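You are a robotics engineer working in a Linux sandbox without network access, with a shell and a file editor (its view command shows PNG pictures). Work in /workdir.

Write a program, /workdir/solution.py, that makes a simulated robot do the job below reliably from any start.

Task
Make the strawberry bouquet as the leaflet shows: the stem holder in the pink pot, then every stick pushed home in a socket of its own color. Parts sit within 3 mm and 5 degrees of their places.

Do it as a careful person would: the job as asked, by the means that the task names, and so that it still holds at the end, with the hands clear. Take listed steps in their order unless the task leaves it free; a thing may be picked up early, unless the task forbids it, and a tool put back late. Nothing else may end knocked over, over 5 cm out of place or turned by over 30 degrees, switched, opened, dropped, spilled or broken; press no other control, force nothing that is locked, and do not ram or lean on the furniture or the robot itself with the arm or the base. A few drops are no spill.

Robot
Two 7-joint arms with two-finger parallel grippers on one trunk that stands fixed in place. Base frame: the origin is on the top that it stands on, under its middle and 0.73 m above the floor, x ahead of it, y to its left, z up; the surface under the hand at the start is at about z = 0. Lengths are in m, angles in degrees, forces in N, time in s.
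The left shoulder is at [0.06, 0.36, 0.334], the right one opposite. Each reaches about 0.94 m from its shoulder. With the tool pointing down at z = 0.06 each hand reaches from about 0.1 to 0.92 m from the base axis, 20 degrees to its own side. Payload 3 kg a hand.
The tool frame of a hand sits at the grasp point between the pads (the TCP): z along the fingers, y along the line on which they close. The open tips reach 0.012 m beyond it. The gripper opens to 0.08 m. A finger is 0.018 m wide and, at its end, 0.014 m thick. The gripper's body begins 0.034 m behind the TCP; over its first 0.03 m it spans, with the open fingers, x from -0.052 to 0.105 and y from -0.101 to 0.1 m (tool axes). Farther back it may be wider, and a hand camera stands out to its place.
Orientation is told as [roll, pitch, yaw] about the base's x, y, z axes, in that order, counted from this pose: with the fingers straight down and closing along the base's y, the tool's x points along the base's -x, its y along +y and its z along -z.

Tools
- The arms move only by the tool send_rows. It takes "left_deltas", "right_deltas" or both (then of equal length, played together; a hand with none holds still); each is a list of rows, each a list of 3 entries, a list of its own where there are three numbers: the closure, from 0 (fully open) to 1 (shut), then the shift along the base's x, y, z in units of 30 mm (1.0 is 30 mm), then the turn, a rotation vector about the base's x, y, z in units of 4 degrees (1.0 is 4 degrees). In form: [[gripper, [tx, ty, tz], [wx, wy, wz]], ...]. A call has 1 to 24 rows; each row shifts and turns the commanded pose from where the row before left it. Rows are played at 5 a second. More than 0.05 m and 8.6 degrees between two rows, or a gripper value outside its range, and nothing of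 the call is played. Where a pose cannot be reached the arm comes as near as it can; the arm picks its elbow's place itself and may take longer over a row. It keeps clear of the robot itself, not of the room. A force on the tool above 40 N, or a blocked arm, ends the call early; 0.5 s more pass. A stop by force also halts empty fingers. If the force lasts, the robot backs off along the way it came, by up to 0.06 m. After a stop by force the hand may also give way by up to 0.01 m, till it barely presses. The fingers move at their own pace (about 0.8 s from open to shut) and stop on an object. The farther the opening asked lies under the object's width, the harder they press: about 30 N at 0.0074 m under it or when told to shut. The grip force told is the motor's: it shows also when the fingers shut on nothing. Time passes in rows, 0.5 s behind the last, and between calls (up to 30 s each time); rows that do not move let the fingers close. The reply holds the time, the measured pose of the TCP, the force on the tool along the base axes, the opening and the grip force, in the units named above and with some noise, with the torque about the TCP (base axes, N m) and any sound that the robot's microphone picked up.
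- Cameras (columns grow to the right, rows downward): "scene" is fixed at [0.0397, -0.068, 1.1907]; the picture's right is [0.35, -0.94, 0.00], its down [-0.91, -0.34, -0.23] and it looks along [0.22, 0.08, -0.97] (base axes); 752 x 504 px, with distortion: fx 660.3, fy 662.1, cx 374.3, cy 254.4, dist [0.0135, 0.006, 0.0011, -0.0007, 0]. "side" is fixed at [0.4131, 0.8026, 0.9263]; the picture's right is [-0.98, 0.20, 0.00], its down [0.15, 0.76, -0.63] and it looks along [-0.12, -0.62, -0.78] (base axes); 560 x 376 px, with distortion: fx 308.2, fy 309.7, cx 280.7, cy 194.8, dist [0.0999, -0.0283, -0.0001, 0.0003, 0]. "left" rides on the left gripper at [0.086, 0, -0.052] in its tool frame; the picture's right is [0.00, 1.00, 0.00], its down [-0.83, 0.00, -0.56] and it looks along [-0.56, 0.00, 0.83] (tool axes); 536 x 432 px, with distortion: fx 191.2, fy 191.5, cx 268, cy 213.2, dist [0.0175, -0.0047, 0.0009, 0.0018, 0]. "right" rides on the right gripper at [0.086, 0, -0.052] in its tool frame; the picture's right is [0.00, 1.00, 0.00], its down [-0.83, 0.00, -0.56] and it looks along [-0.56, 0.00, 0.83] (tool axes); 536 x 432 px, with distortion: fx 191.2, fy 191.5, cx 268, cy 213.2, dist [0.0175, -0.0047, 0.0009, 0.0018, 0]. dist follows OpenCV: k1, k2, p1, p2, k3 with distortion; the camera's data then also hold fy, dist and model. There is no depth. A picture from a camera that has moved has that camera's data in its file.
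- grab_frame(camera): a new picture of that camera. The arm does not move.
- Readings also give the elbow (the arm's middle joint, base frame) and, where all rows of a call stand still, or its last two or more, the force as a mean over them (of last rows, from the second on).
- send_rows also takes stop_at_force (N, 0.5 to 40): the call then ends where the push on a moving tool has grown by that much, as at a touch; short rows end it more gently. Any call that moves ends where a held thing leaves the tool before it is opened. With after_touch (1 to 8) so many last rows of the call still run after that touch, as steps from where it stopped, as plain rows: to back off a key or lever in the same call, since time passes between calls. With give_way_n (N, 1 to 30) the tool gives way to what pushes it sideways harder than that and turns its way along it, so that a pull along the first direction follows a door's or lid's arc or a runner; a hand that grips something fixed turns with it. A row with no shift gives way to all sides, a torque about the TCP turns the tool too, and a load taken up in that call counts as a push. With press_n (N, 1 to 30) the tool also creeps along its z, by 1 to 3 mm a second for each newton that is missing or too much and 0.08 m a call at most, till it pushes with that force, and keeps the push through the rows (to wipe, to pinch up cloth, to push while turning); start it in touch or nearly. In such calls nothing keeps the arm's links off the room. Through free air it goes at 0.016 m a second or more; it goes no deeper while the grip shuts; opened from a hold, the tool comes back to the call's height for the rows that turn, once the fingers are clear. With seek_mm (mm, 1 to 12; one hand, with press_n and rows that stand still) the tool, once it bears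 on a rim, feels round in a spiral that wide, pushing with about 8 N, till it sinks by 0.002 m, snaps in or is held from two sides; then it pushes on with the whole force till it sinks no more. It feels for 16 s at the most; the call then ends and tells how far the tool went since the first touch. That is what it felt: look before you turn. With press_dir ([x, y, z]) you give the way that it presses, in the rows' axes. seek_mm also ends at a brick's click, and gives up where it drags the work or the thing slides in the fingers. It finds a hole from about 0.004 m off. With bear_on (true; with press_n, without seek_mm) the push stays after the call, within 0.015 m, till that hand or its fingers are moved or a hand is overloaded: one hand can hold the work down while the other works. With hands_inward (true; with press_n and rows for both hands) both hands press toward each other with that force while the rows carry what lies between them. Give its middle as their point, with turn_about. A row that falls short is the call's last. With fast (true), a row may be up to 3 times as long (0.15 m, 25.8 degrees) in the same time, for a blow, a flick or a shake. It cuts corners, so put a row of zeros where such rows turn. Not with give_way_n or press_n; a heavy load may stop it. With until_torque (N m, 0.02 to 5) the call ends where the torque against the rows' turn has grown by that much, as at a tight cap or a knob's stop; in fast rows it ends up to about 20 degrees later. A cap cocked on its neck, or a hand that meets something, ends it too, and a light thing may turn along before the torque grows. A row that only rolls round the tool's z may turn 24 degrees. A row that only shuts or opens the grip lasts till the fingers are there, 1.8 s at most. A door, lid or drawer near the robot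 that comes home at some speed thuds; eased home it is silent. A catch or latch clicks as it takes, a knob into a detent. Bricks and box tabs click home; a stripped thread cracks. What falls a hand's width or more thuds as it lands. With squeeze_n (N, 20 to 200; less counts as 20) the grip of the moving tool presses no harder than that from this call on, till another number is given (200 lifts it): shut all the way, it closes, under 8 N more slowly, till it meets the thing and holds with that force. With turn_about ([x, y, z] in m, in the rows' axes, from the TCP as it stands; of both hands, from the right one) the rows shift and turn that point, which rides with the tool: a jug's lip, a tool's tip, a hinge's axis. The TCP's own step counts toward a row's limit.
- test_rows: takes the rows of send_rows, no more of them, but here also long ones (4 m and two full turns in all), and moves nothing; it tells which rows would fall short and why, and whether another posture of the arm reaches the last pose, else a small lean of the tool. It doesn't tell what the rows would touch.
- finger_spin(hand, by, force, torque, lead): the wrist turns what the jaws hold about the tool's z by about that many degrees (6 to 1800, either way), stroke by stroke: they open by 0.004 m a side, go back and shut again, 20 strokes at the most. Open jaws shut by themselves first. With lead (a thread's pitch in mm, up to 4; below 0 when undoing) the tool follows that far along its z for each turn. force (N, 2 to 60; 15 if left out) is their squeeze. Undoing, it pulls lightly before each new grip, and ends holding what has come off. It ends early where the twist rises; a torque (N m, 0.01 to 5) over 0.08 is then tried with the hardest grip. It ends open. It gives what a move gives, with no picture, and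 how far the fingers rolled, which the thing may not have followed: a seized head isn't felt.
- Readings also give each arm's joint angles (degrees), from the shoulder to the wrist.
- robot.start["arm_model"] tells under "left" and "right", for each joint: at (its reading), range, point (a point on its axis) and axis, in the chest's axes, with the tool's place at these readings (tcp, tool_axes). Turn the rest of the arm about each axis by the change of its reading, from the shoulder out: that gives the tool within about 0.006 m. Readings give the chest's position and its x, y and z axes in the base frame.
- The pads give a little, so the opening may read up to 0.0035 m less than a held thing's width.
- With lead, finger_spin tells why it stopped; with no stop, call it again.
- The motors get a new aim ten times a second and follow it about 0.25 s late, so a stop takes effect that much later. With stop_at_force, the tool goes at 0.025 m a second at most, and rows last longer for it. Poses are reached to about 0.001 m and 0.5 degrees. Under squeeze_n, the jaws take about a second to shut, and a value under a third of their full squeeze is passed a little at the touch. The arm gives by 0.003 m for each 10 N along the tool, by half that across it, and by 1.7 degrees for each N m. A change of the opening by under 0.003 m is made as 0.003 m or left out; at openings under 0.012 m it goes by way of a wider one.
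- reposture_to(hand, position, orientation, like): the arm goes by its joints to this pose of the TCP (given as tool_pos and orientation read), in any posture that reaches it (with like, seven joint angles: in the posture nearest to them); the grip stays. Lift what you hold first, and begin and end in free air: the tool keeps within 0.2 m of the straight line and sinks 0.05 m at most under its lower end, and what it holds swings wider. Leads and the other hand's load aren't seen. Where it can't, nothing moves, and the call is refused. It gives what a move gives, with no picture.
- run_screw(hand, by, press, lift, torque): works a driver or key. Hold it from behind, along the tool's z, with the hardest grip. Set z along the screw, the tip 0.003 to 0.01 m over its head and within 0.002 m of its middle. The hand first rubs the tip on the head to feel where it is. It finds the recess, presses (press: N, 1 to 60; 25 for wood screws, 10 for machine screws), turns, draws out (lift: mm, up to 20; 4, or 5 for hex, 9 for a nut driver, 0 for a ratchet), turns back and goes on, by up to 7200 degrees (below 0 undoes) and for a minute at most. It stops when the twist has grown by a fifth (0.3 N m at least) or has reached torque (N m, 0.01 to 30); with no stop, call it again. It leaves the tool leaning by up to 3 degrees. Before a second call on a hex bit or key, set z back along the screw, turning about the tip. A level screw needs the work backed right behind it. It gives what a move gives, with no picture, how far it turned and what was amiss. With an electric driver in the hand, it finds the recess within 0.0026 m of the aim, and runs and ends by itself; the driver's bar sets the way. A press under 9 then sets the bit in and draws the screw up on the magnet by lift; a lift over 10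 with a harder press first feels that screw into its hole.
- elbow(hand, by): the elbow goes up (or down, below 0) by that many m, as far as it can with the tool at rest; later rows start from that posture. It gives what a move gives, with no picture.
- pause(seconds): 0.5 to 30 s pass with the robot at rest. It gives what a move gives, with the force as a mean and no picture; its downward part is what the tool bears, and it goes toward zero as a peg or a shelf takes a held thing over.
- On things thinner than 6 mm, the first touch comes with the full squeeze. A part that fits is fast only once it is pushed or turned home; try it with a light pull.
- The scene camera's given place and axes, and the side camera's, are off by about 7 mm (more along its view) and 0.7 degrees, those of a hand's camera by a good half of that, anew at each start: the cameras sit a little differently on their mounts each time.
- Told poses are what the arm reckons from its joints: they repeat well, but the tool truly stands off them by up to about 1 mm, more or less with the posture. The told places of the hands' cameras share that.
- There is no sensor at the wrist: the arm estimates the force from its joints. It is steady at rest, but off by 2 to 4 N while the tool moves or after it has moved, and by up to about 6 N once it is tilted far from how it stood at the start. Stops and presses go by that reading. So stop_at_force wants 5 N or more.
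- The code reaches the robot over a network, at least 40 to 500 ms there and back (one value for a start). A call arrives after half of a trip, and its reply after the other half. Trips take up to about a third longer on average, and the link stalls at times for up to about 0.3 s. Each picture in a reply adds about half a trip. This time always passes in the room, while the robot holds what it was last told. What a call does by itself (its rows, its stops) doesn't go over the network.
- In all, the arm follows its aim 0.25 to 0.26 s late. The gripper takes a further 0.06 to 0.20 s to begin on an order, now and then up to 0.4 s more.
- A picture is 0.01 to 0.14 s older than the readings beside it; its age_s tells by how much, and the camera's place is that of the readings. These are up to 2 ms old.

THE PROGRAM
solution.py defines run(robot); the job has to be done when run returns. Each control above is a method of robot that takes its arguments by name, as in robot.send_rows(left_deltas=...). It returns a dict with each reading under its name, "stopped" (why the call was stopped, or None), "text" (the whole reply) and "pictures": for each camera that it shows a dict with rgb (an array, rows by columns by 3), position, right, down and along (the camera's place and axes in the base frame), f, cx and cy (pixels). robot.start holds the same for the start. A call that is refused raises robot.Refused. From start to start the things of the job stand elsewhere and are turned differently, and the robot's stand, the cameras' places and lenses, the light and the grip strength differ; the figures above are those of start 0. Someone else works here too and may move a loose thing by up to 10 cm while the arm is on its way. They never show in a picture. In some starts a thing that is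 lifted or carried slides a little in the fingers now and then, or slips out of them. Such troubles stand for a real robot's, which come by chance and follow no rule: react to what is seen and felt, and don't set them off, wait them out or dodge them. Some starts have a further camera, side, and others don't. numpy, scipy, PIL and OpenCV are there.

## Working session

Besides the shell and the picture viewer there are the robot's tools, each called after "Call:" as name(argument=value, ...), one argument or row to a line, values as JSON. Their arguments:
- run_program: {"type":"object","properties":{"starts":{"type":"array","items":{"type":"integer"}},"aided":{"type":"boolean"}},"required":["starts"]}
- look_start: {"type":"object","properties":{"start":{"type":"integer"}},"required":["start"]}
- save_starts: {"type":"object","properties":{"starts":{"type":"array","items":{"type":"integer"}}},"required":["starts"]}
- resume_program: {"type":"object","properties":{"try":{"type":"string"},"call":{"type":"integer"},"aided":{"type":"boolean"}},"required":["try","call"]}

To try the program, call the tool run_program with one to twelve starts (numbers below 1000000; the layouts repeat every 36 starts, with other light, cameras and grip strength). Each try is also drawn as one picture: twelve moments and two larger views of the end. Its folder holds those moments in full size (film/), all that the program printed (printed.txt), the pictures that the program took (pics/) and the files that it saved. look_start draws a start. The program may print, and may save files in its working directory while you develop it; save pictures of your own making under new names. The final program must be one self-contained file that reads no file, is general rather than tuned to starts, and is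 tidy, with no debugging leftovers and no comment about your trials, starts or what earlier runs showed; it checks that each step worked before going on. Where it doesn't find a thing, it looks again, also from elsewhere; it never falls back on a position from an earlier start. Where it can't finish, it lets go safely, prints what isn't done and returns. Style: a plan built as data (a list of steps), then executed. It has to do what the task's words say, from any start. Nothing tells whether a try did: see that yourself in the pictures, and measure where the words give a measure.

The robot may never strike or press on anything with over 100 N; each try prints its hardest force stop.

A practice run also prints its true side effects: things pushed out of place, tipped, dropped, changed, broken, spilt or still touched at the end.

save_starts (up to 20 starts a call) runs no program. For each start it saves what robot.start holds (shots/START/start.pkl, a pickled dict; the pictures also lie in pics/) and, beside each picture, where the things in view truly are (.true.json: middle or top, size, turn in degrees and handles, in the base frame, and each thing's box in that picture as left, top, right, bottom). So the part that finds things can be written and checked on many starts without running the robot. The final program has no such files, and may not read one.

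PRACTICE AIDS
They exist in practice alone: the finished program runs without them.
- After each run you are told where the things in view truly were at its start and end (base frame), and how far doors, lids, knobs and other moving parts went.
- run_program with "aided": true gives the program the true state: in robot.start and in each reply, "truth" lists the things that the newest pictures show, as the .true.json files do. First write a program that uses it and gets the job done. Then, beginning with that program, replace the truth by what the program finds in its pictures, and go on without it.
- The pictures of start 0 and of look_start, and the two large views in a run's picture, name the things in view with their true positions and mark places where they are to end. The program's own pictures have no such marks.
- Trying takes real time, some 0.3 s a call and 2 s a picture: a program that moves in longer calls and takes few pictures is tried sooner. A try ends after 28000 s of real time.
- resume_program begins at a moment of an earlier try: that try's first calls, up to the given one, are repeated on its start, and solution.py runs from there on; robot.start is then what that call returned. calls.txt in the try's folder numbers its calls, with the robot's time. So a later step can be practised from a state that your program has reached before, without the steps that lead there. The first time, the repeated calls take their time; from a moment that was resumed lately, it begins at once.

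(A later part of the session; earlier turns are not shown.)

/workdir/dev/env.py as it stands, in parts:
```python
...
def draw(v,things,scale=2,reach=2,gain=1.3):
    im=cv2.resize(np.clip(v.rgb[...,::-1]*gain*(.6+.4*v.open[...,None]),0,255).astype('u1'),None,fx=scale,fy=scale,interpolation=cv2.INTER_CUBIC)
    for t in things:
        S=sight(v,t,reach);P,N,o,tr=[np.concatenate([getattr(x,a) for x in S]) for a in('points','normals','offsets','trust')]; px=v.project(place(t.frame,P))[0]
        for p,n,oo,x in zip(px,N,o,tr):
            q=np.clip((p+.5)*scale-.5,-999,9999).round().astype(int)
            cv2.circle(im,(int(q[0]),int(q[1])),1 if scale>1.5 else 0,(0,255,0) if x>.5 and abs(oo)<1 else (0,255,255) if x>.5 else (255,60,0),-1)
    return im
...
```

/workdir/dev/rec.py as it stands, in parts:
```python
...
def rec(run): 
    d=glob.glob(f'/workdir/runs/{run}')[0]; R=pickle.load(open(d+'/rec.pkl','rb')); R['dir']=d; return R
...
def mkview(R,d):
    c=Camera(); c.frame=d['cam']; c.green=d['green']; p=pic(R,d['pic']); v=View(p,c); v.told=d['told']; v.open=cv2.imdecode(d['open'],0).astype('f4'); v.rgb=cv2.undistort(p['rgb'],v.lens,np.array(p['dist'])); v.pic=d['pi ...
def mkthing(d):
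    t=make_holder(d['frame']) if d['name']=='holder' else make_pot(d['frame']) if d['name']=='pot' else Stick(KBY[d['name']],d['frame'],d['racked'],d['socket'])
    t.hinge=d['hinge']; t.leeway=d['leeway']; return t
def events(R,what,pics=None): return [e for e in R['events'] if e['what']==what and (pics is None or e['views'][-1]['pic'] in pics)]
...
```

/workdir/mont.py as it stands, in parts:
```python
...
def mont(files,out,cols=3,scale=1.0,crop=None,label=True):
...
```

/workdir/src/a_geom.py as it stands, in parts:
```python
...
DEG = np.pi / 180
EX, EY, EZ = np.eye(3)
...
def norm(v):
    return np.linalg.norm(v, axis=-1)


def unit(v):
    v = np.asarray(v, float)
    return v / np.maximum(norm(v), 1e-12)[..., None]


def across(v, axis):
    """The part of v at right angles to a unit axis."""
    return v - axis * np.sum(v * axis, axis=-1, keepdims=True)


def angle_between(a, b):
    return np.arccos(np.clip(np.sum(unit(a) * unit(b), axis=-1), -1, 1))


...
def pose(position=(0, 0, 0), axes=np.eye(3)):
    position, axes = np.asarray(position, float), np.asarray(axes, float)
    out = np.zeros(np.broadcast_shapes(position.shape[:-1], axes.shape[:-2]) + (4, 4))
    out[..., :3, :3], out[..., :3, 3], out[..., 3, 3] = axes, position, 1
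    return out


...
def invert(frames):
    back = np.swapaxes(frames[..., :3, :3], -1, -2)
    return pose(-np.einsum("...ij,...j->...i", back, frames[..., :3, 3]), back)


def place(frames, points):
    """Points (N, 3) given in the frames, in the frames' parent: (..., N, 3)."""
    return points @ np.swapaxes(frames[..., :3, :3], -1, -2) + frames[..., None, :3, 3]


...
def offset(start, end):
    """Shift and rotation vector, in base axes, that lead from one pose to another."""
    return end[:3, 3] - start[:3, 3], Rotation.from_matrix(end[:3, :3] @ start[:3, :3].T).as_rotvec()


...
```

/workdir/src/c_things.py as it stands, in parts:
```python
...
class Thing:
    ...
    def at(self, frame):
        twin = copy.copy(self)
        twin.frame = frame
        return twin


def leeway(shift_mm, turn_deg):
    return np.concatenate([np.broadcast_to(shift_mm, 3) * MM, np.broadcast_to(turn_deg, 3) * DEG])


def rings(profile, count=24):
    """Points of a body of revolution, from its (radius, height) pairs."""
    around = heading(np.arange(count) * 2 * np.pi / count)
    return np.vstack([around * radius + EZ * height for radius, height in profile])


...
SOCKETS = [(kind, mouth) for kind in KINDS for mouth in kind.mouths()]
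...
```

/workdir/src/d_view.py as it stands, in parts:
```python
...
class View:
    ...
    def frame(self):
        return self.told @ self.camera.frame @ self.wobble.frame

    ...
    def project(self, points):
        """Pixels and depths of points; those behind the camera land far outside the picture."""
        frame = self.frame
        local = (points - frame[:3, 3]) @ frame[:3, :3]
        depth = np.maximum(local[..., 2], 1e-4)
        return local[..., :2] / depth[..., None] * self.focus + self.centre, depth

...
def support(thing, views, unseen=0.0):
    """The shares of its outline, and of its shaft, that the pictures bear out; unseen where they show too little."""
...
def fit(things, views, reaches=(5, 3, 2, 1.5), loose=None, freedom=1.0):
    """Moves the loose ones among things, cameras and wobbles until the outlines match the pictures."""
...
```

```bash
cd /workdir && cat > dev/holds.py <<'E'
exec(open('/workdir/dev/rec.py').read())
def true_centre(e):
    t=mkthing(e['after']); w=t.at(e['tool']@t.frame)
    if not t.kind or not e['truth']: return None
    c=[x for x in e['truth'] if x['name'].startswith(t.kind.name)]
    if not c: return None
    d=[w.tip+w.axis*x['size'][2]/2-x['centre'] for x in c]; i=int(np.argmin(norm(np.array(d))))
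    if norm(d[i])>.05: return None
    return place(invert(e['tool']),np.array([c[i]['centre']]))[0], t.tip+t.axis*c[i]['size'][2]/2
if __name__=='__main__':
  for run in sys.argv[1:]:
    R=rec(run); print(run); last=None
    for e in R['events']:
        if e['what']=='release': last=None
        if e['what']!='hold': continue
        r=true_centre(e)
        if r is None: continue
        if last is None:
            t=mkthing(e['before']); print('\n ',e['before']['name'],'nominal',np.round((t.tip+t.axis*.0715)*1e3).astype(int),end=' ')
        print('#%d'%e['views'][-1]['pic'],*np.round(r[0]*1e3).astype(int),end=' | '); last=1
    print()
E
python3 dev/holds.py 013_start0 013_start1 013_start3 013_start6
```

```text
013_start0

  gold nominal [-27   0   2] #42 -31 -2 2 | #43 -28 2 2 | #46 8 -1 43 | #47 9 -2 43 | #48 9 -1 43 | 
  white nominal [-7  0 45] #52 -7 -2 45 | #53 -5 -1 45 | #54 -6 -2 45 | 
  white nominal [-14   0  43] #58 -14 -3 43 | #59 -14 -1 43 | #60 -14 -1 43 | #61 -14 -1 43 | #62 -14 -1 43 | #63 -13 -1 43 | 
013_start1

  gold nominal [20  0 39] #26 23 0 37 | #27 22 -3 37 | #28 22 -3 38 | 
013_start3

  gold nominal [-7  0 45] #52 -2 2 45 | #53 -5 4 46 | #54 -5 3 45 | 
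  white nominal [-7  0 45] #58 -3 1 46 | #59 -5 2 46 | #60 -5 3 45 | #61 -5 3 46 | #62 -5 3 46 | #63 -5 2 46 | #64 -5 2 45 | 
  white nominal [-8  0 45] #68 -3 1 45 | #69 -6 1 44 | #70 -6 1 43 | 
  white nominal [-41   0   2] #74 -41 3 6 | #75 -41 2 6 | #78 14 3 42 | #79 18 2 40 | #80 19 0 41 | 
  white nominal [-53   0  24] #98 -47 3 32 | #99 -46 1 39 | #101 -44 1 42 | #116 -42 2 45 | #118 -42 3 46 | #133 -39 2 52 | 
013_start6

  gold nominal [ 8  0 46] #40 11 1 45 | #41 11 0 45 | #42 11 1 45 | 
  white nominal [-8  0 45] #46 -5 0 45 | #47 -6 2 45 | #48 -6 1 45 | 
  white nominal [-7  0 46] #52 -5 -1 45 | #53 -7 0 44 | #54 -6 0 45 | 
  white nominal [-28   0   2] #58 -25 1 3 | #59 -27 1 4 | #62 20 0 42 | #63 22 -3 41 | #64 22 -3 41 | #65 19 -3 42 | #80 18 -1 42 | #81 19 -1 42 | 
  white nominal [-64  -5  22] #85 -64 1 24 | #86 -64 2 24 | #88 -64 2 24 | #103 -62 2 24 | #106 -63 2 25 | #121 -65 2 24 | #123 -65 2 24 | 
```

```bash
cd /workdir && grep -E "hold#(5[2-9]|6[0-9]|7[089]|80)|see#(5[0-9]|6[0-9]|7[0189]|8[01])|touch|INSERT" runs/013_start3/log.txt | cut -c1-150 | sed 's/  */ /g' | sed -n 3,60p
```

```text
 224.4 see#51 gold ok sup [0.3 0.27] [0.36 0.27] d [0.1 0.4 0.1] err [-1.9 0.2 0.2] tilt 0
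 233 hold#52 gold ok n 1 sup [0.62 0.75] at [1.4 -0.7 4.9] tip [-14.4 2.4 117.9] open 31.6 err [-0.8 2.2 -2] tilt 1
 233 INSERT left 0 cost 0 call 152
 237.2 hold#53 gold ok n 2 sup [0.59 0.59] at [1.3 -0.5 4.9] tip [-14.4 2.3 118] open 31.6 err [-2.2 2.1 -1.3] tilt -1
 237.2 see#53 holder ok sup [0.56 0.6] [0.57 0.6] d [0 0.1 0] err [-1.7 0.1 -0.5]
 239.7 hold#54 gold ok n 3 sup [0.59 0.54] at [1.2 -0.2 5.1] tip [-14.7 2.1 118.1] open 31.6 err [-1.5 1.7 -2.2] tilt -1
 239.7 see#54 holder ok sup [0.5 0.6] [0.51 0.6] d [-0 0.1 0] err [-1.7 0.2 -0.5]
 243.3 touch short 2.9 F [1.5 0.3 0.2]
 247.6 see#55 gold ok sup [0.34 0.3] [0.69 0.27] d [-3.1 -0.9 -0] err [-1.7 0.6 -0.5] tilt -0
 254.5 see#56 white ok sup [0.31 0.59] [0.32 0.59] d [0 0.1 -0] err [-2.1 -0.3 0.2] tilt -0
 257.3 see#57 white ok sup [0.21 0.34] [0.22 0.35] d [0 0.1 -0] err [-2 -0.2 0.2] tilt -0
 265.6 hold#58 white ok n 1 sup [0.54 0.66] at [0.9 0.6 5.1] tip [-16.6 -0.7 117.8] open 32.3 err [-1.1 2.4 -1.6] tilt -0
 265.6 INSERT left 3 cost -0 call 173
 270 hold#59 white ok n 2 sup [0.65 0.73] at [1 0.6 4.8] tip [-16.5 -0.6 117.4] open 32.3 err [-1.1 1.8 -1.5] tilt 1
 270 see#59 holder ok sup [0.45 0.6] [0.47 0.6] d [-0 0.2 0] err [-1.8 -0.6 -0.5]
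 272.4 hold#60 white ok n 3 sup [0.7 0.69] at [1.4 0.5 4.6] tip [-16.4 -0.6 117.2] open 32.3 err [-0.9 2.5 -1.4] tilt 1
 272.4 see#60 holder ok sup [0.43 0.6] [0.46 0.6] d [-0.1 0.3 0] err [-1.8 -0.3 -0.5]
 274.8 touch short 28.6 F [2.1 0.8 0.9]
 275.8 hold#61 white ok n 1 sup [0.72 0.7] at [1.6 0.5 4.5] tip [-16 -0.7 117.1] open 32.3 err [-1.1 2.7 -1.2] tilt 1
 275.8 see#61 holder ok sup [0.49 0.6] [0.55 0.6] d [0.1 0.5 0] err [-1.8 0.2 -0.5]
 276.8 hold#62 white ok n 2 sup [0.72 0.73] at [1.8 0.5 4.3] tip [-16.1 -0.7 116.9] open 32.3 err [-0.9 2.8 -0.5] tilt 1
 276.8 see#62 holder ok sup [0.51 0.6] [0.62 0.6] d [0 0.9 0] err [-1.7 1.1 -0.5]
 279.1 touch short 28.5 F [0 -0.2 -0.1]
 280.1 hold#63 white ok n 1 sup [0.69 0.73] at [1.8 0.5 4.2] tip [-16.3 -1.2 116.8] open 32.3 err [-1.1 1.8 -0.5] tilt 0
 280.1 see#63 holder ok sup [0.61 0.6] [0.65 0.6] d [0 0.3 0] err [-1.7 1.4 -0.5]
 282.5 touch short 28.7 F [1.1 0.9 -1.1]
 283.5 hold#64 white ok n 1 sup [0.71 0.74] at [1.9 0.5 4] tip [-13.6 -2.8 116.9] open 32.3 err [-0.5 3.2 -1.1] tilt 2
 283.5 see#64 holder ok sup [0.64 0.6] [0.64 0.6] d [0.1 0.1 0] err [-1.5 1.4 -0.5]
 287.2 touch short 3.2 F [1 -0.8 -0.6]
 291.5 see#65 white ok sup [0.09 0.17] [0.12 0.76] d [13.1 -6.8 2.7] true ?
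 298.5 see#66 white ok sup [0.3 0.6] [0.33 0.6] d [0.1 0.2 0] err [-1.8 0.1 -0.1] tilt -0
 301.1 see#67 white ok sup [0.23 0.32] [0.31 0.32] d [0.1 0.3 0.1] err [-1.7 0.3 -0.1] tilt -0
 309.6 hold#68 white ok n 1 sup [0.32 0.79] at [0.9 -0.1 4.2] tip [-17.9 -0.4 116.7] open 32.8 err [-2.2 2.3 -1.1] tilt -1
 309.6 INSERT left 4 cost 0 call 209
 315.6 hold#69 white ok n 2 sup [0.49 0.83] at [1.1 0.3 3.7] tip [-16.8 -0.4 116.2] open 32.8 err [-1.4 0.4 -1.7] tilt 1
 315.6 see#69 holder ok sup [0.47 0.6] [0.46 0.6] d [0.1 0 0] err [-1.5 1.5 -0.5]
 318.1 hold#70 white ok n 3 sup [0.59 0.83] at [1.4 0.5 3.4] tip [-17.3 -0.5 115.9] open 32.8 err [-1.5 0.9 -1.5] tilt 0
 318.1 see#70 holder ok sup [0.37 0.6] [0.37 0.6] d [-0 -0 0] err [-1.5 1.4 -0.5]
 326.1 see#71 white ok sup [0.16 0.16] [0.56 0.57] d [-0.2 -6.3 -1.9] err [-1.7 1.1 -0.1] tilt -0
 366.5 hold#78 white ok n 1 sup [0.4 0.91] at [-0.7 0.3 2] tip [44.6 4.1 106.6] open 32.8 err [-2.2 -0.8 1.2] tilt -1
 366.5 INSERT right 1 cost 0 call 249
 373.6 hold#79 white NOT SEEN n 1 sup [0.28 0.37] at [-0.7 0.3 2] tip [44.6 4.1 106.6] open 32.8 err [-1.9 -0.1 0.9] tilt 1
 373.6 see#79 holder ok sup [0.17 0.6] [0.51 0.6] d [-5.4 -2.3 0] err [-6.9 0.2 -0.5]
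 376.1 hold#80 white ok n 1 sup [0.22 0.45] at [0.5 6.1 1.1] tip [45.8 0.2 105.5] open 32.8 err [-0.7 -3.8 1.7] tilt 1
 376.1 see#80 holder ok sup [0.5 0.6] [0.51 0.6] d [-0.4 0.2 0] err [-7.2 0.4 -0.5]
 379.8 touch short 3.5 F [3.9 0.6 2.9]
 384.1 see#81 white NOT SEEN sup [0.15 0.18] [0.15 0.18] d [0 0 0] true ?
```

```bash
cd /workdir && cat > /tmp/c3.py <<'E'
exec(open('/workdir/dev/rec.py').read())
ims=[]
for run,pics in [('013_start6',[47,53,63,64,80,81]),('013_start3',[53,59,60,62,69,79,80]),('013_start0',[47,53,59,60])]:
    R=rec(run)
    for e in events(R,'find',pics):
        if e['after']['name']!='holder': continue
        v=mkview(R,e['views'][-1]); c=[x for x in e['truth'] if x['name']=='stem holder'][0]
        t=mkthing(e['after']); t.frame=pose([*c['centre'][:2],.05],t.frame[:3,:3]); t0=t.at(t.frame)
        t.leeway=leeway(4,[.3,.3,2]); fit([t],[v],(7,4,2.5,1.5,1.5)); d=t.position-t0.position
        print(run,v.pic,'d base',np.round(d*1e3,1),'cam',np.round(d@v.frame[:3,:3]*1e3,1),'rot',np.round(offset(t0.frame,t.frame)[1]/DEG,1),'sup %.2f %.2f'%(support(t0,[v])[0],support(t,[v])[0]),'dist %.0f'%(norm(t.position+EZ*.03-v.frame[:3,3])*1e3),'px',v.project(t.position+EZ*.03)[0].round())
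        if (run,v.pic) in(('013_start6',63),('013_start3',79)):
            for x in (t0,t):
                im=draw(v,[x],4,gain=2.2); c=(v.project(t.position+EZ*.03)[0]).clip(95,[440,330]).astype(int); ims.append(im[(c[1]-95)*4:(c[1]+65)*4,(c[0]-95)*4:(c[0]+95)*4])
mont(ims,'/workdir/v/a.png',2)
E
python3 /tmp/c3.py
```

```text
013_start6 47 d base [-2.   0.3  1.3] cam [-1.5  1.3 -1.4] rot [ 0.  -0.   0.3] sup 0.55 0.73 dist 239 px [280. 176.]
013_start6 53 d base [-1.3  0.1  1.1] cam [-0.7 -0.7 -1.4] rot [ 0.  0. -0.] sup 0.59 0.62 dist 240 px [278. 176.]
013_start6 63 d base [-1.9 -0.7  4.1] cam [1.  4.2 1.2] rot [-0.   0.  -0.2] sup 0.20 0.52 dist 214 px [278. 113.]
013_start6 64 d base [-1.3 -0.4  4.5] cam [0.9 4.5 1.4] rot [ 0.1 -0.   0. ] sup 0.14 0.52 dist 195 px [272.  77.]
013_start6 80 d base [-1.5 -0.1  5.5] cam [-0.3  5.6  0.3] rot [ 0.1  0.1 -0.1] sup 0.17 0.44 dist 194 px [289.  75.]
013_start6 81 d base [-1.6 -2.1  3.4] cam [-0.1  3.6  2.3] rot [ 0.1  0.1 -0.1] sup 0.15 0.43 dist 166 px [289. 107.]
013_start3 53 d base [-1.6  2.   2.7] cam [-2.5  0.6 -2.7] rot [-0.  -0.   0.1] sup 0.43 0.63 dist 258 px [271. 183.]
013_start3 59 d base [-1.7  1.3  0.6] cam [-1.9  1.  -0.6] rot [-0.  -0.  -0.3] sup 0.45 0.60 dist 241 px [274. 170.]
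013_start3 60 d base [-1.5  1.4  0.6] cam [-1.9  0.8 -0.7] rot [-0.   0.  -0.2] sup 0.42 0.59 dist 205 px [276. 178.]
013_start3 62 d base [-1.6  1.7  0.7] cam [-2.2  0.7 -0.9] rot [-0. -0. -0.] sup 0.39 0.62 dist 204 px [276. 178.]
013_start3 69 d base [-0.5  0.4  0.2] cam [-0.1 -0.6 -0.4] rot [-0.   0.  -0.8] sup 0.47 0.46 dist 241 px [277. 177.]
013_start3 79 d base [-4.1  0.4  3.4] cam [-0.4  4.4  3. ] rot [ 0.   0.  -0.1] sup 0.19 0.54 dist 223 px [275. 132.]
013_start3 80 d base [-3.5  0.4  3.5] cam [-0.4  4.3  2.4] rot [-0.  -0.1  0.5] sup 0.15 0.50 dist 188 px [272. 152.]
013_start0 47 d base [-1.4 -1.5  0.1] cam [ 2.1  0.1 -0.2] rot [ 0.1  0.  -0.1] sup 0.39 0.59 dist 234 px [273. 138.]
013_start0 53 d base [-0.7 -1.6  0.6] cam [ 0.3  1.8 -0.4] rot [0.1 0.  0.1] sup 0.53 0.70 dist 234 px [277. 175.]
013_start0 59 d base [ 0.3 -0.8  1.9] cam [-0.3  0.5 -2. ] rot [-0.  0.  0.] sup 0.58 0.60 dist 243 px [277. 199.]
013_start0 60 d base [ 0.4 -0.6  2.1] cam [-0.   0.7 -2.1] rot [-0.   0.  -0.1] sup 0.60 0.58 dist 202 px [277. 194.]
```

View /workdir/v/a.png

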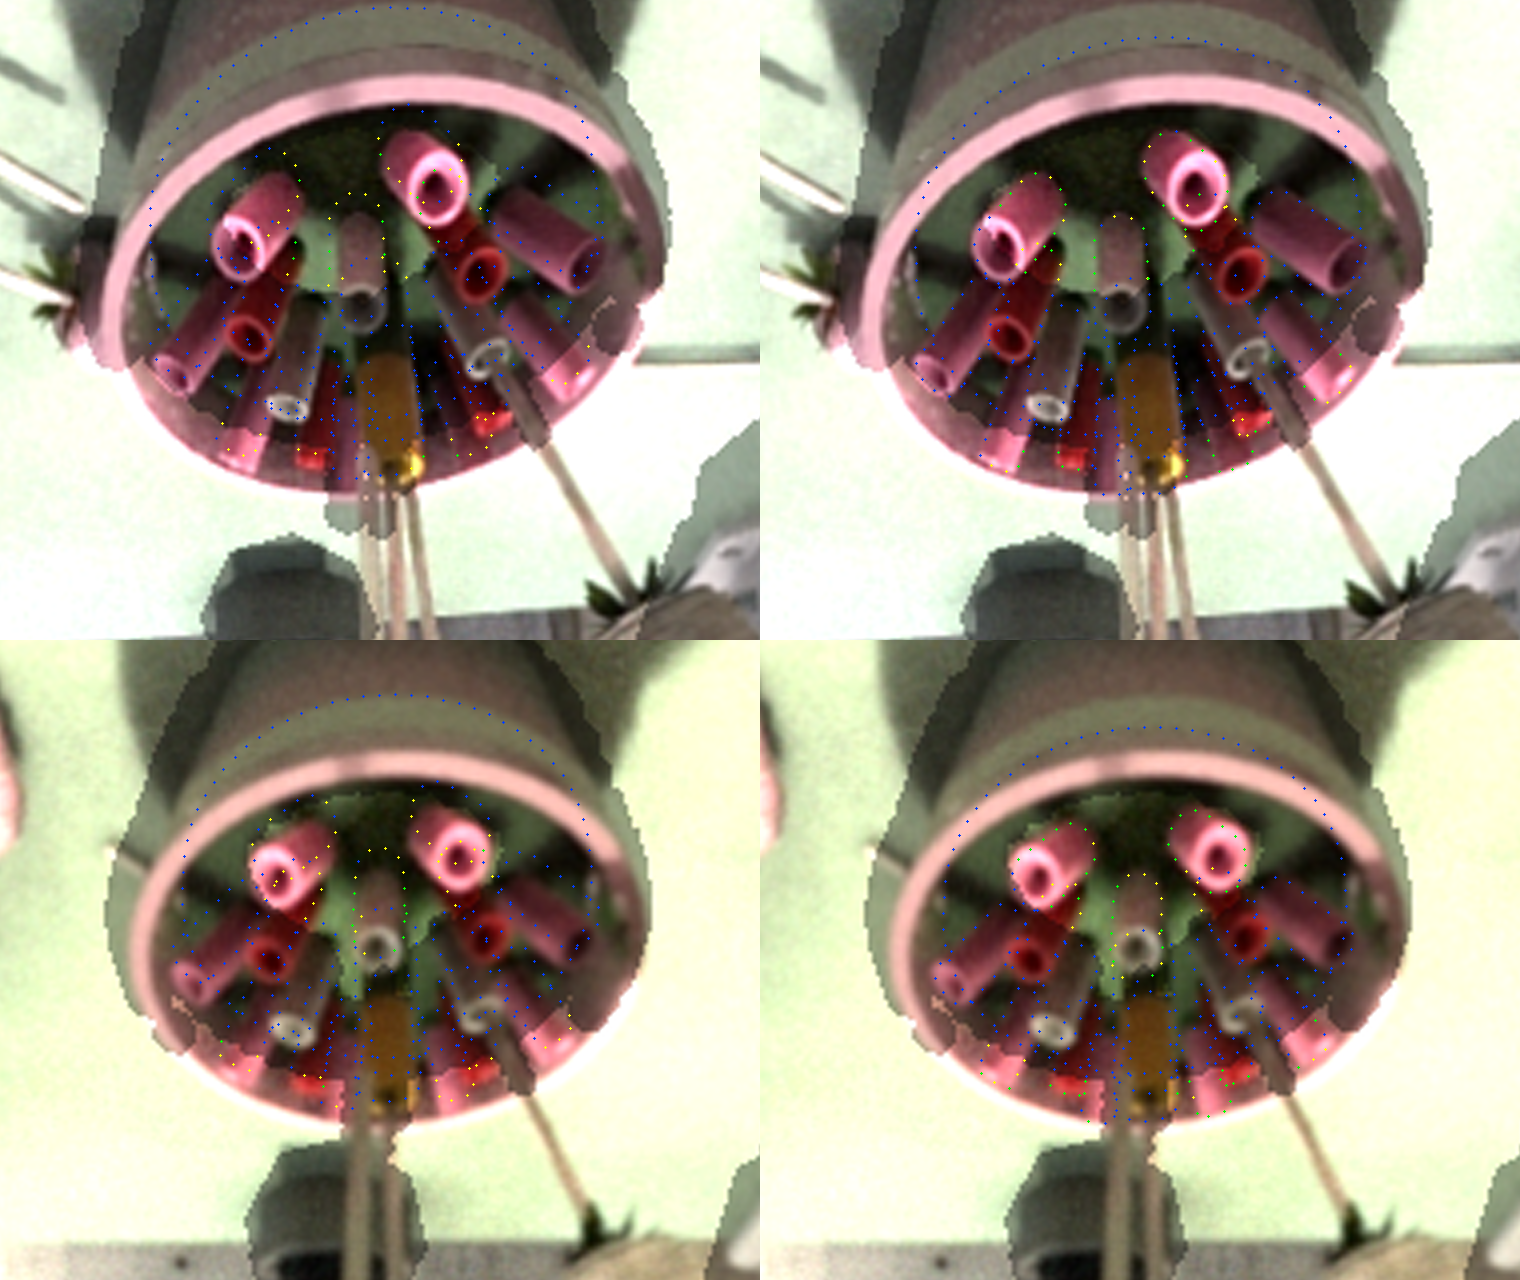

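```bash
cd /workdir && cat > /tmp/c4.py <<'E'
exec(open('/workdir/dev/rec.py').read())
ims=[]
for run,pics in [('013_start3',[58,59,60,62,63,64]),('013_start0',[59,60])]:
    R=rec(run)
    for e in events(R,'hold',pics):
        v=mkview(R,e['views'][-1]); t=mkthing(e['after']); v.open[:]=1; S=10
        px=v.project(np.array([t.tip,t.tip+t.axis*.02]))[0]; c=px[0].astype(int)
        im=cv2.resize(np.clip(v.rgb[c[1]-20:c[1]+30,c[0]-20:c[0]+20,::-1]*1.5,0,255).astype('u1'),None,fx=S,fy=S,interpolation=cv2.INTER_CUBIC)
        for p in px: cv2.circle(im,tuple(((p-c+20.5)*S).astype(int).tolist()),3,(0,255,0),-1)
        cv2.putText(im,'#%d'%v.pic,(4,16),0,.6,(0,255,255),2); ims.append(im)
mont(ims,'/workdir/v/a.png',4)
E
python3 /tmp/c4.py
```

```text
(no output)
```

View /workdir/v/a.png

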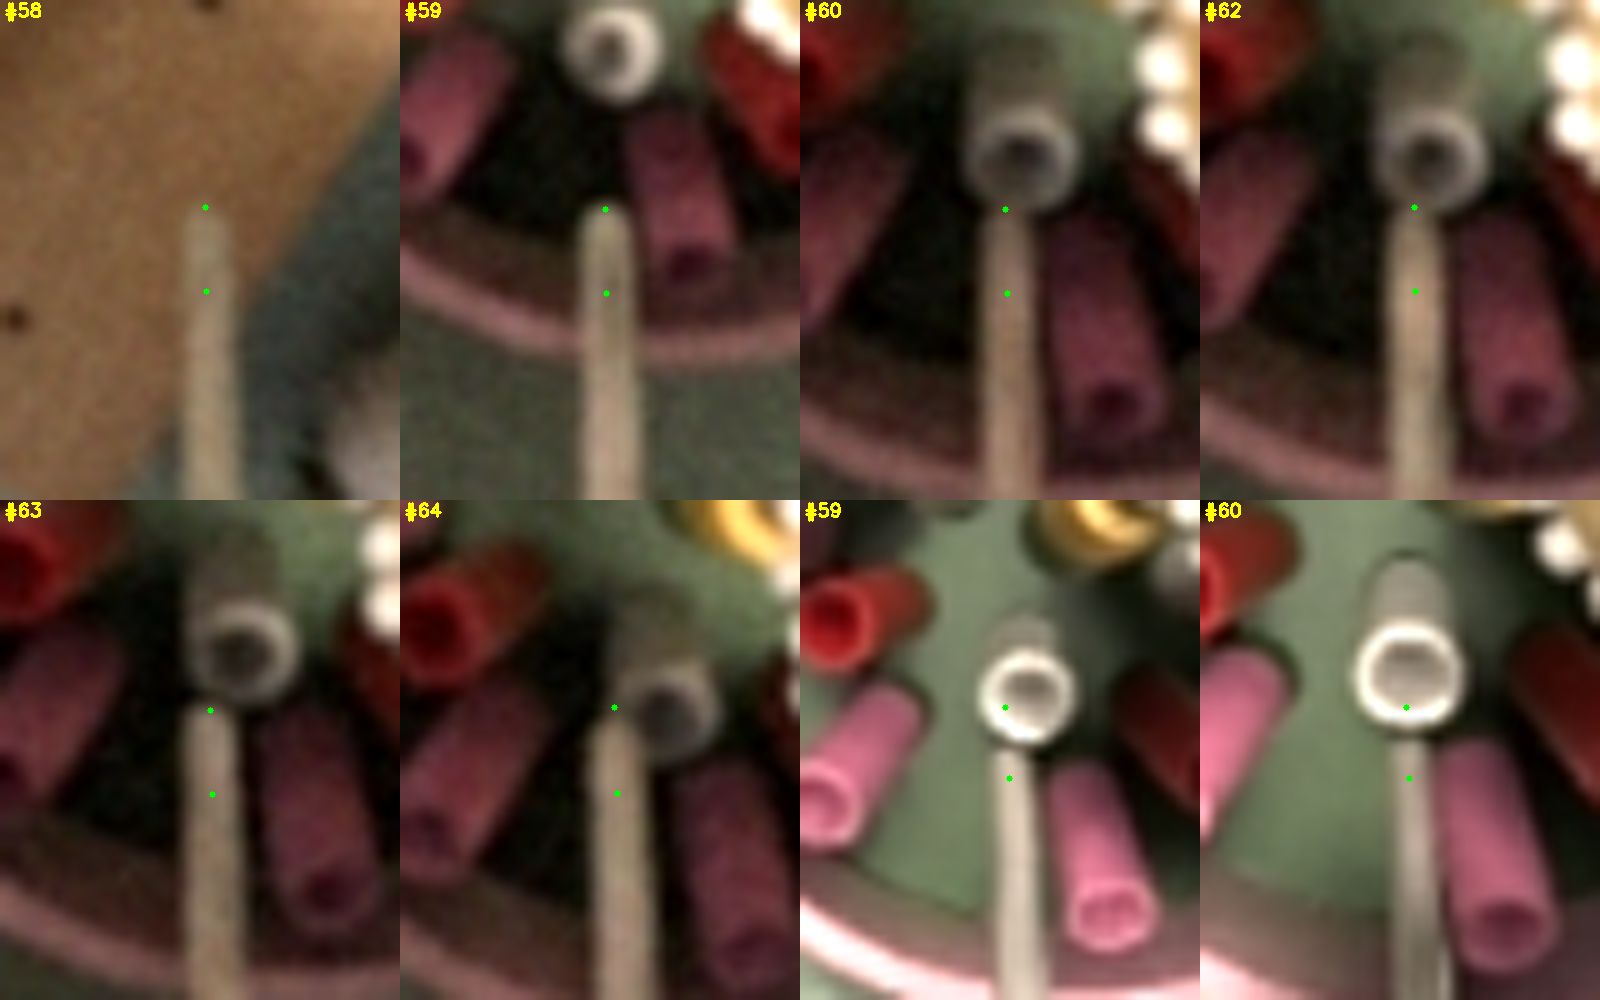

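```bash
cd /workdir && cat > /tmp/c5.py <<'E'
exec(open('/workdir/dev/rec.py').read())
ims=[]
for run,pics in [('013_start3',[60,62,70,80]),('013_start0',[60]),('013_start6',[54])]:
    R=rec(run)
    for e in events(R,'find',pics):
        v=mkview(R,e['views'][-1]); t0=mkthing(e['after']); t=t0.at(t0.frame); t.leeway=leeway(4,[.3,.3,2]); fit([t],[v],(7,4,2.5,1.5,1.5)); S=5
        c=v.project(t.position+EZ*.035)[0].astype(int)
        im=cv2.resize(np.clip(v.rgb[c[1]-55:c[1]+55,c[0]-55:c[0]+55,::-1]*1.7,0,255).astype('u1'),None,fx=S,fy=S,interpolation=cv2.INTER_CUBIC)
        for x,col in((t0,(255,120,0)),(t,(0,255,0))):
            for k,m in SOCKETS:
                for p in v.project(place(x.frame@m,np.vstack([[0,0,0],rings([(k.tube,0)],12)[:12*(x is t)]])))[0]: cv2.circle(im,tuple(((p-c+55.5)*S).astype(int).tolist()),1+(x is t0),col,-1)
        cv2.putText(im,'#%d'%v.pic,(4,16),0,.6,(0,255,255),2); ims.append(im)
mont(ims,'/workdir/v/a.png',3)
E
python3 /tmp/c5.py
```

```text
(no output)
```

View /workdir/v/a.png

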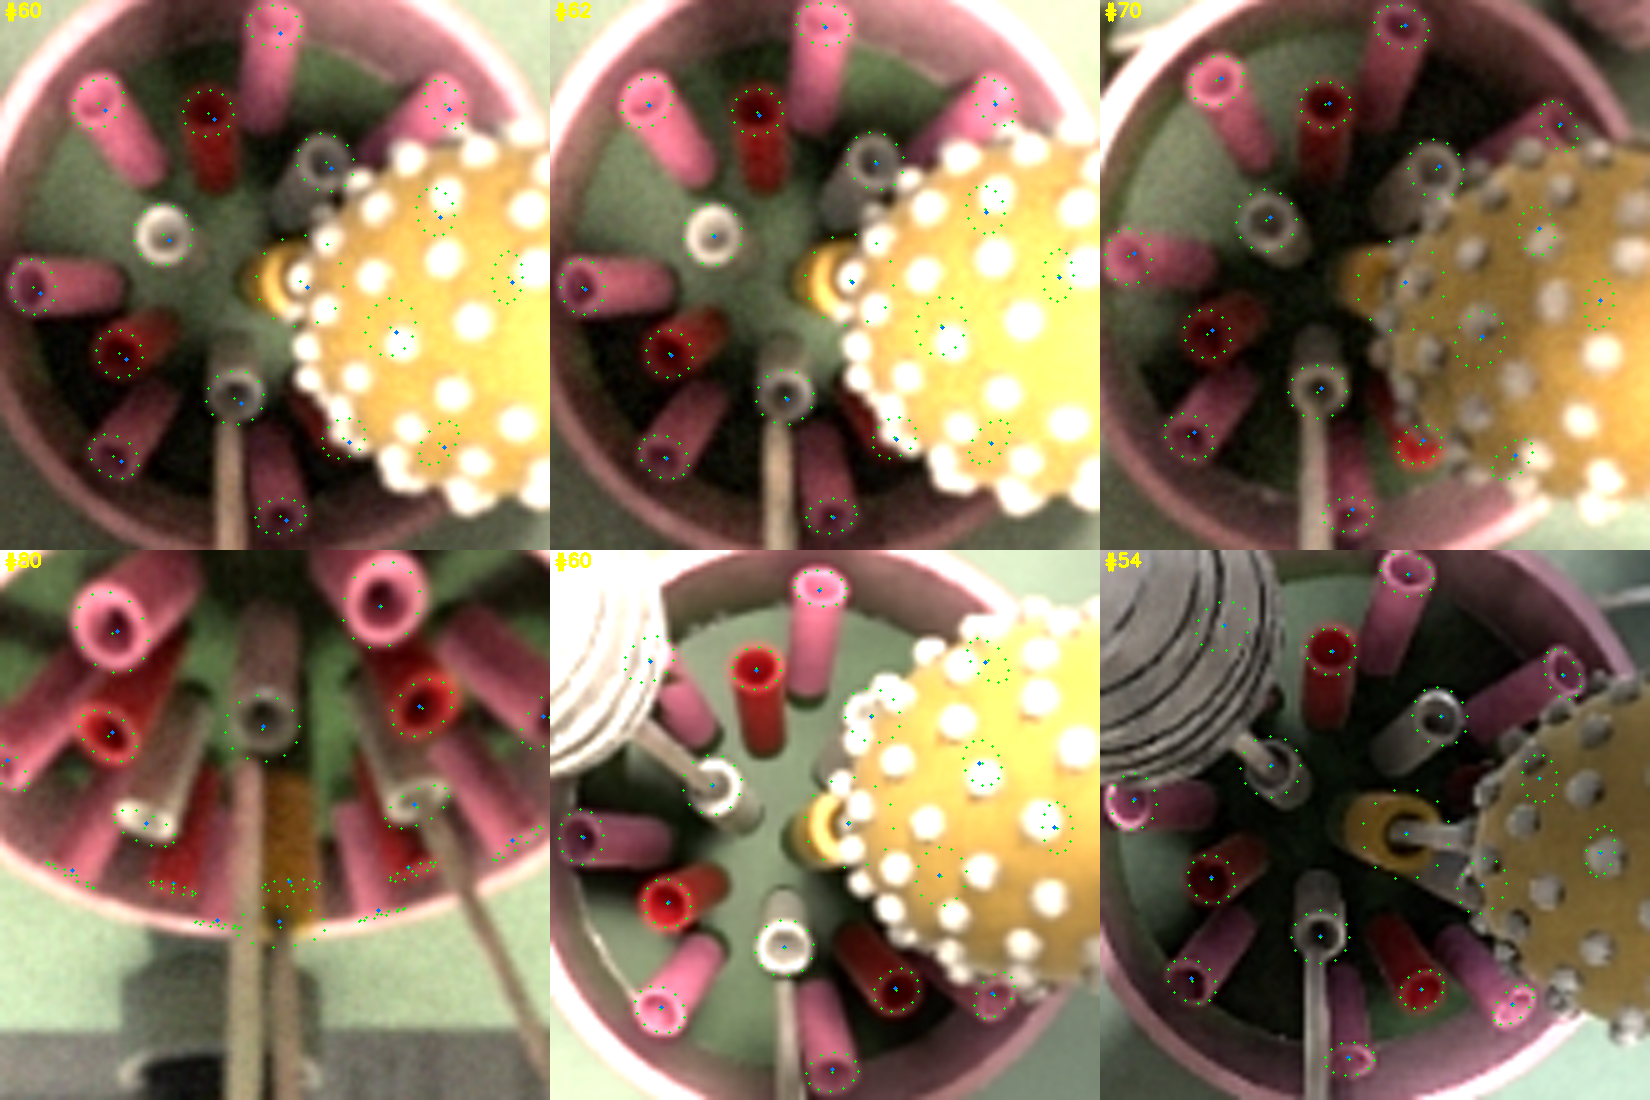

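```bash
cd /workdir && cat > /tmp/c6.py <<'E'
exec(open('/workdir/dev/rec.py').read())
for run,pics in [('013_start3',[54,60,61,62,63,64,70,80]),('013_start0',[48,54,60,61,62,63]),('013_start6',[42,48,54,64,81])]:
    R=rec(run)
    for h,f in zip(events(R,'hold',pics),events(R,'find',pics)):
        t=mkthing(h['after']); w=t.at(h['tool']@t.frame); M=[f['after']['frame']@m for k,m in SOCKETS]; m=min(M,key=lambda m:norm(m[:3,3]-w.tip))
        d=w.tip-m[:3,3]; out=m[:3,2]; sx=unit(across(h['tool'][:3,0],out)); sy=unit(across(h['tool'][:3,1],out))
        print(run,h['views'][0]['pic'],'x %.1f y %.1f h %.1f'%(d@sx*1e3,d@sy*1e3,d@out*1e3),'ang %.1f'%(angle_between(w.axis,out)/DEG))
R=rec('013_start3'); n=[i for i,c in enumerate(R['calls']) if c[0]=='grab_frame']
for c,kw,rep in R['calls'][n[57]+1:n[63]]:
    if c=='grab_frame': print('pic'); continue
    print(c[:4],np.round(np.sum([r[1] for r in kw['left_deltas']],0)*30,1) if 'left_deltas' in kw else np.round(np.array(kw['position'])*1e3,1),np.round(np.array(rep['left_tool_pos'])*1e3,1),rep['left_orientation'],(rep['stopped'] or '')[:150])
E
python3 /tmp/c6.py
```

```text
013_start3 54 x -1.2 y -3.0 h 5.3 ang 0.4
013_start3 60 x -1.5 y -2.9 h 5.5 ang 0.2
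013_start3 61 x -1.9 y -3.2 h 8.0 ang 0.1
013_start3 62 x -2.1 y -2.2 h 5.5 ang 0.2
013_start3 63 x -2.2 y -3.1 h 8.7 ang 0.3
013_start3 64 x 4.9 y -5.0 h 9.0 ang 1.7
013_start3 70 x -0.9 y -1.8 h 5.0 ang 0.5
013_start3 80 x -2.0 y -3.3 h 5.5 ang 4.9
013_start0 48 x 0.1 y 1.7 h 5.4 ang 0.3
013_start0 54 x -2.9 y 1.4 h 5.0 ang 0.4
013_start0 60 x -2.0 y -0.3 h 4.8 ang 0.6
013_start0 61 x -1.0 y 0.1 h 7.8 ang 0.1
013_start0 62 x -1.1 y -0.1 h 4.7 ang 0.4
013_start0 63 x -0.8 y -0.8 h 7.9 ang 0.1
013_start6 42 x -1.5 y 0.3 h 5.5 ang 0.1
013_start6 48 x -1.7 y -1.0 h 5.0 ang 0.1
013_start6 54 x -0.5 y -1.2 h 4.1 ang 0.1
013_start6 64 x 32.6 y -4.4 h 19.4 ang 17.7
013_start6 81 x 1.2 y -1.3 h 5.4 ang 2.8
repo [ 580.3 -344.6  533.8] [ 260.5 -312.9  232.9] [-0.9, 9.3, 132.5] 
repo [210.1 -30.1 236.1] [210.2 -30.4 236.5] [7.6, 24.1, -148.0] 
pic
send [ 10.6   1.5 -35.9] [220.4 -28.8 200.2] [7.6, 24.1, -148.1] 
pic
send [ 0.1 -0.1 -1.3] [220.4 -28.8 199. ] [7.6, 24.1, -148.1] 
send [ 10.    1.3 -33.5] [222.2 -28.6 192.8] [7.6, 24.1, -148.1] stopped in row 3 (left hand): the force on the tool changed by as much as was asked; the commanded pose now lies on the row's line, as far along as th
send [-3.  -0.4  9.9] [219.1 -28.8 202.1] [7.5, 24.1, -148.1] 
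pic
send [ 0.8  0.3 -3. ] [220.3 -28.9 199.9] [7.6, 24.1, -148.1] 
pic
send [ 0.2  0.9 -1.2] [220.4 -27.7 198.8] [7.6, 24.1, -148.1] 
send [ 10.    1.3 -33.5] [222.1 -27.9 192.3] [7.6, 24.1, -148.0] stopped in row 3 (left hand): the force on the tool changed by as much as was asked; the commanded pose now lies on the row's line, as far along as th
send [-3.  -0.4 10. ] [219.2 -27.9 202.8] [7.5, 24.1, -148.1] 
pic
send [ 3.8  2.5 -2. ] [222.6 -25.3 200.7] [7.9, 24.6, -148.0] 
send [ 10.3   1.3 -34.5] [225.2 -25.4 193.4] [7.8, 24.6, -148.0] stopped in row 4 (left hand): the force on the tool changed by as much as was asked; the commanded pose now lies on the row's line, as far along as th
send [-2.9 -0.4  9.8] [221.9 -25.6 203.5] [7.8, 24.6, -148.0] 
```

```bash
cd /workdir
cat > /tmp/c7.py <<'E'
exec(open('/workdir/dev/rec.py').read())
ims=[]
for run,what,pics in [('013_start6','find',[57,84]),('013_start6','hold',[58,59,62]),('013_start0','hold',[42,43,46])]:
    R=rec(run)
    for e in events(R,what,pics):
        v=mkview(R,e['views'][-1]); t=mkthing(e['after']); S=10
        px=v.project(np.array([t.tip,t.tip+t.axis*.005]))[0]; c=px[0].astype(int).clip(20,[515,411])
        im=cv2.resize(np.clip(v.rgb[c[1]-20:c[1]+20,c[0]-20:c[0]+20,::-1]*1.3,0,255).astype('u1'),None,fx=S,fy=S,interpolation=cv2.INTER_CUBIC)
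        for p in px: cv2.circle(im,tuple(((p-c+20.5)*S).astype(int).tolist()),3,(0,255,0),-1)
        cv2.putText(im,'#%d ang %.0f'%(v.pic,angle_between(-t.axis,t.tip-v.frame[:3,3])/DEG),(4,16),0,.6,(0,255,255),2); ims.append(im)
mont(ims,'/workdir/v/a.png',4)
E
python3 /tmp/c7.py
```

```text
(no output)
```

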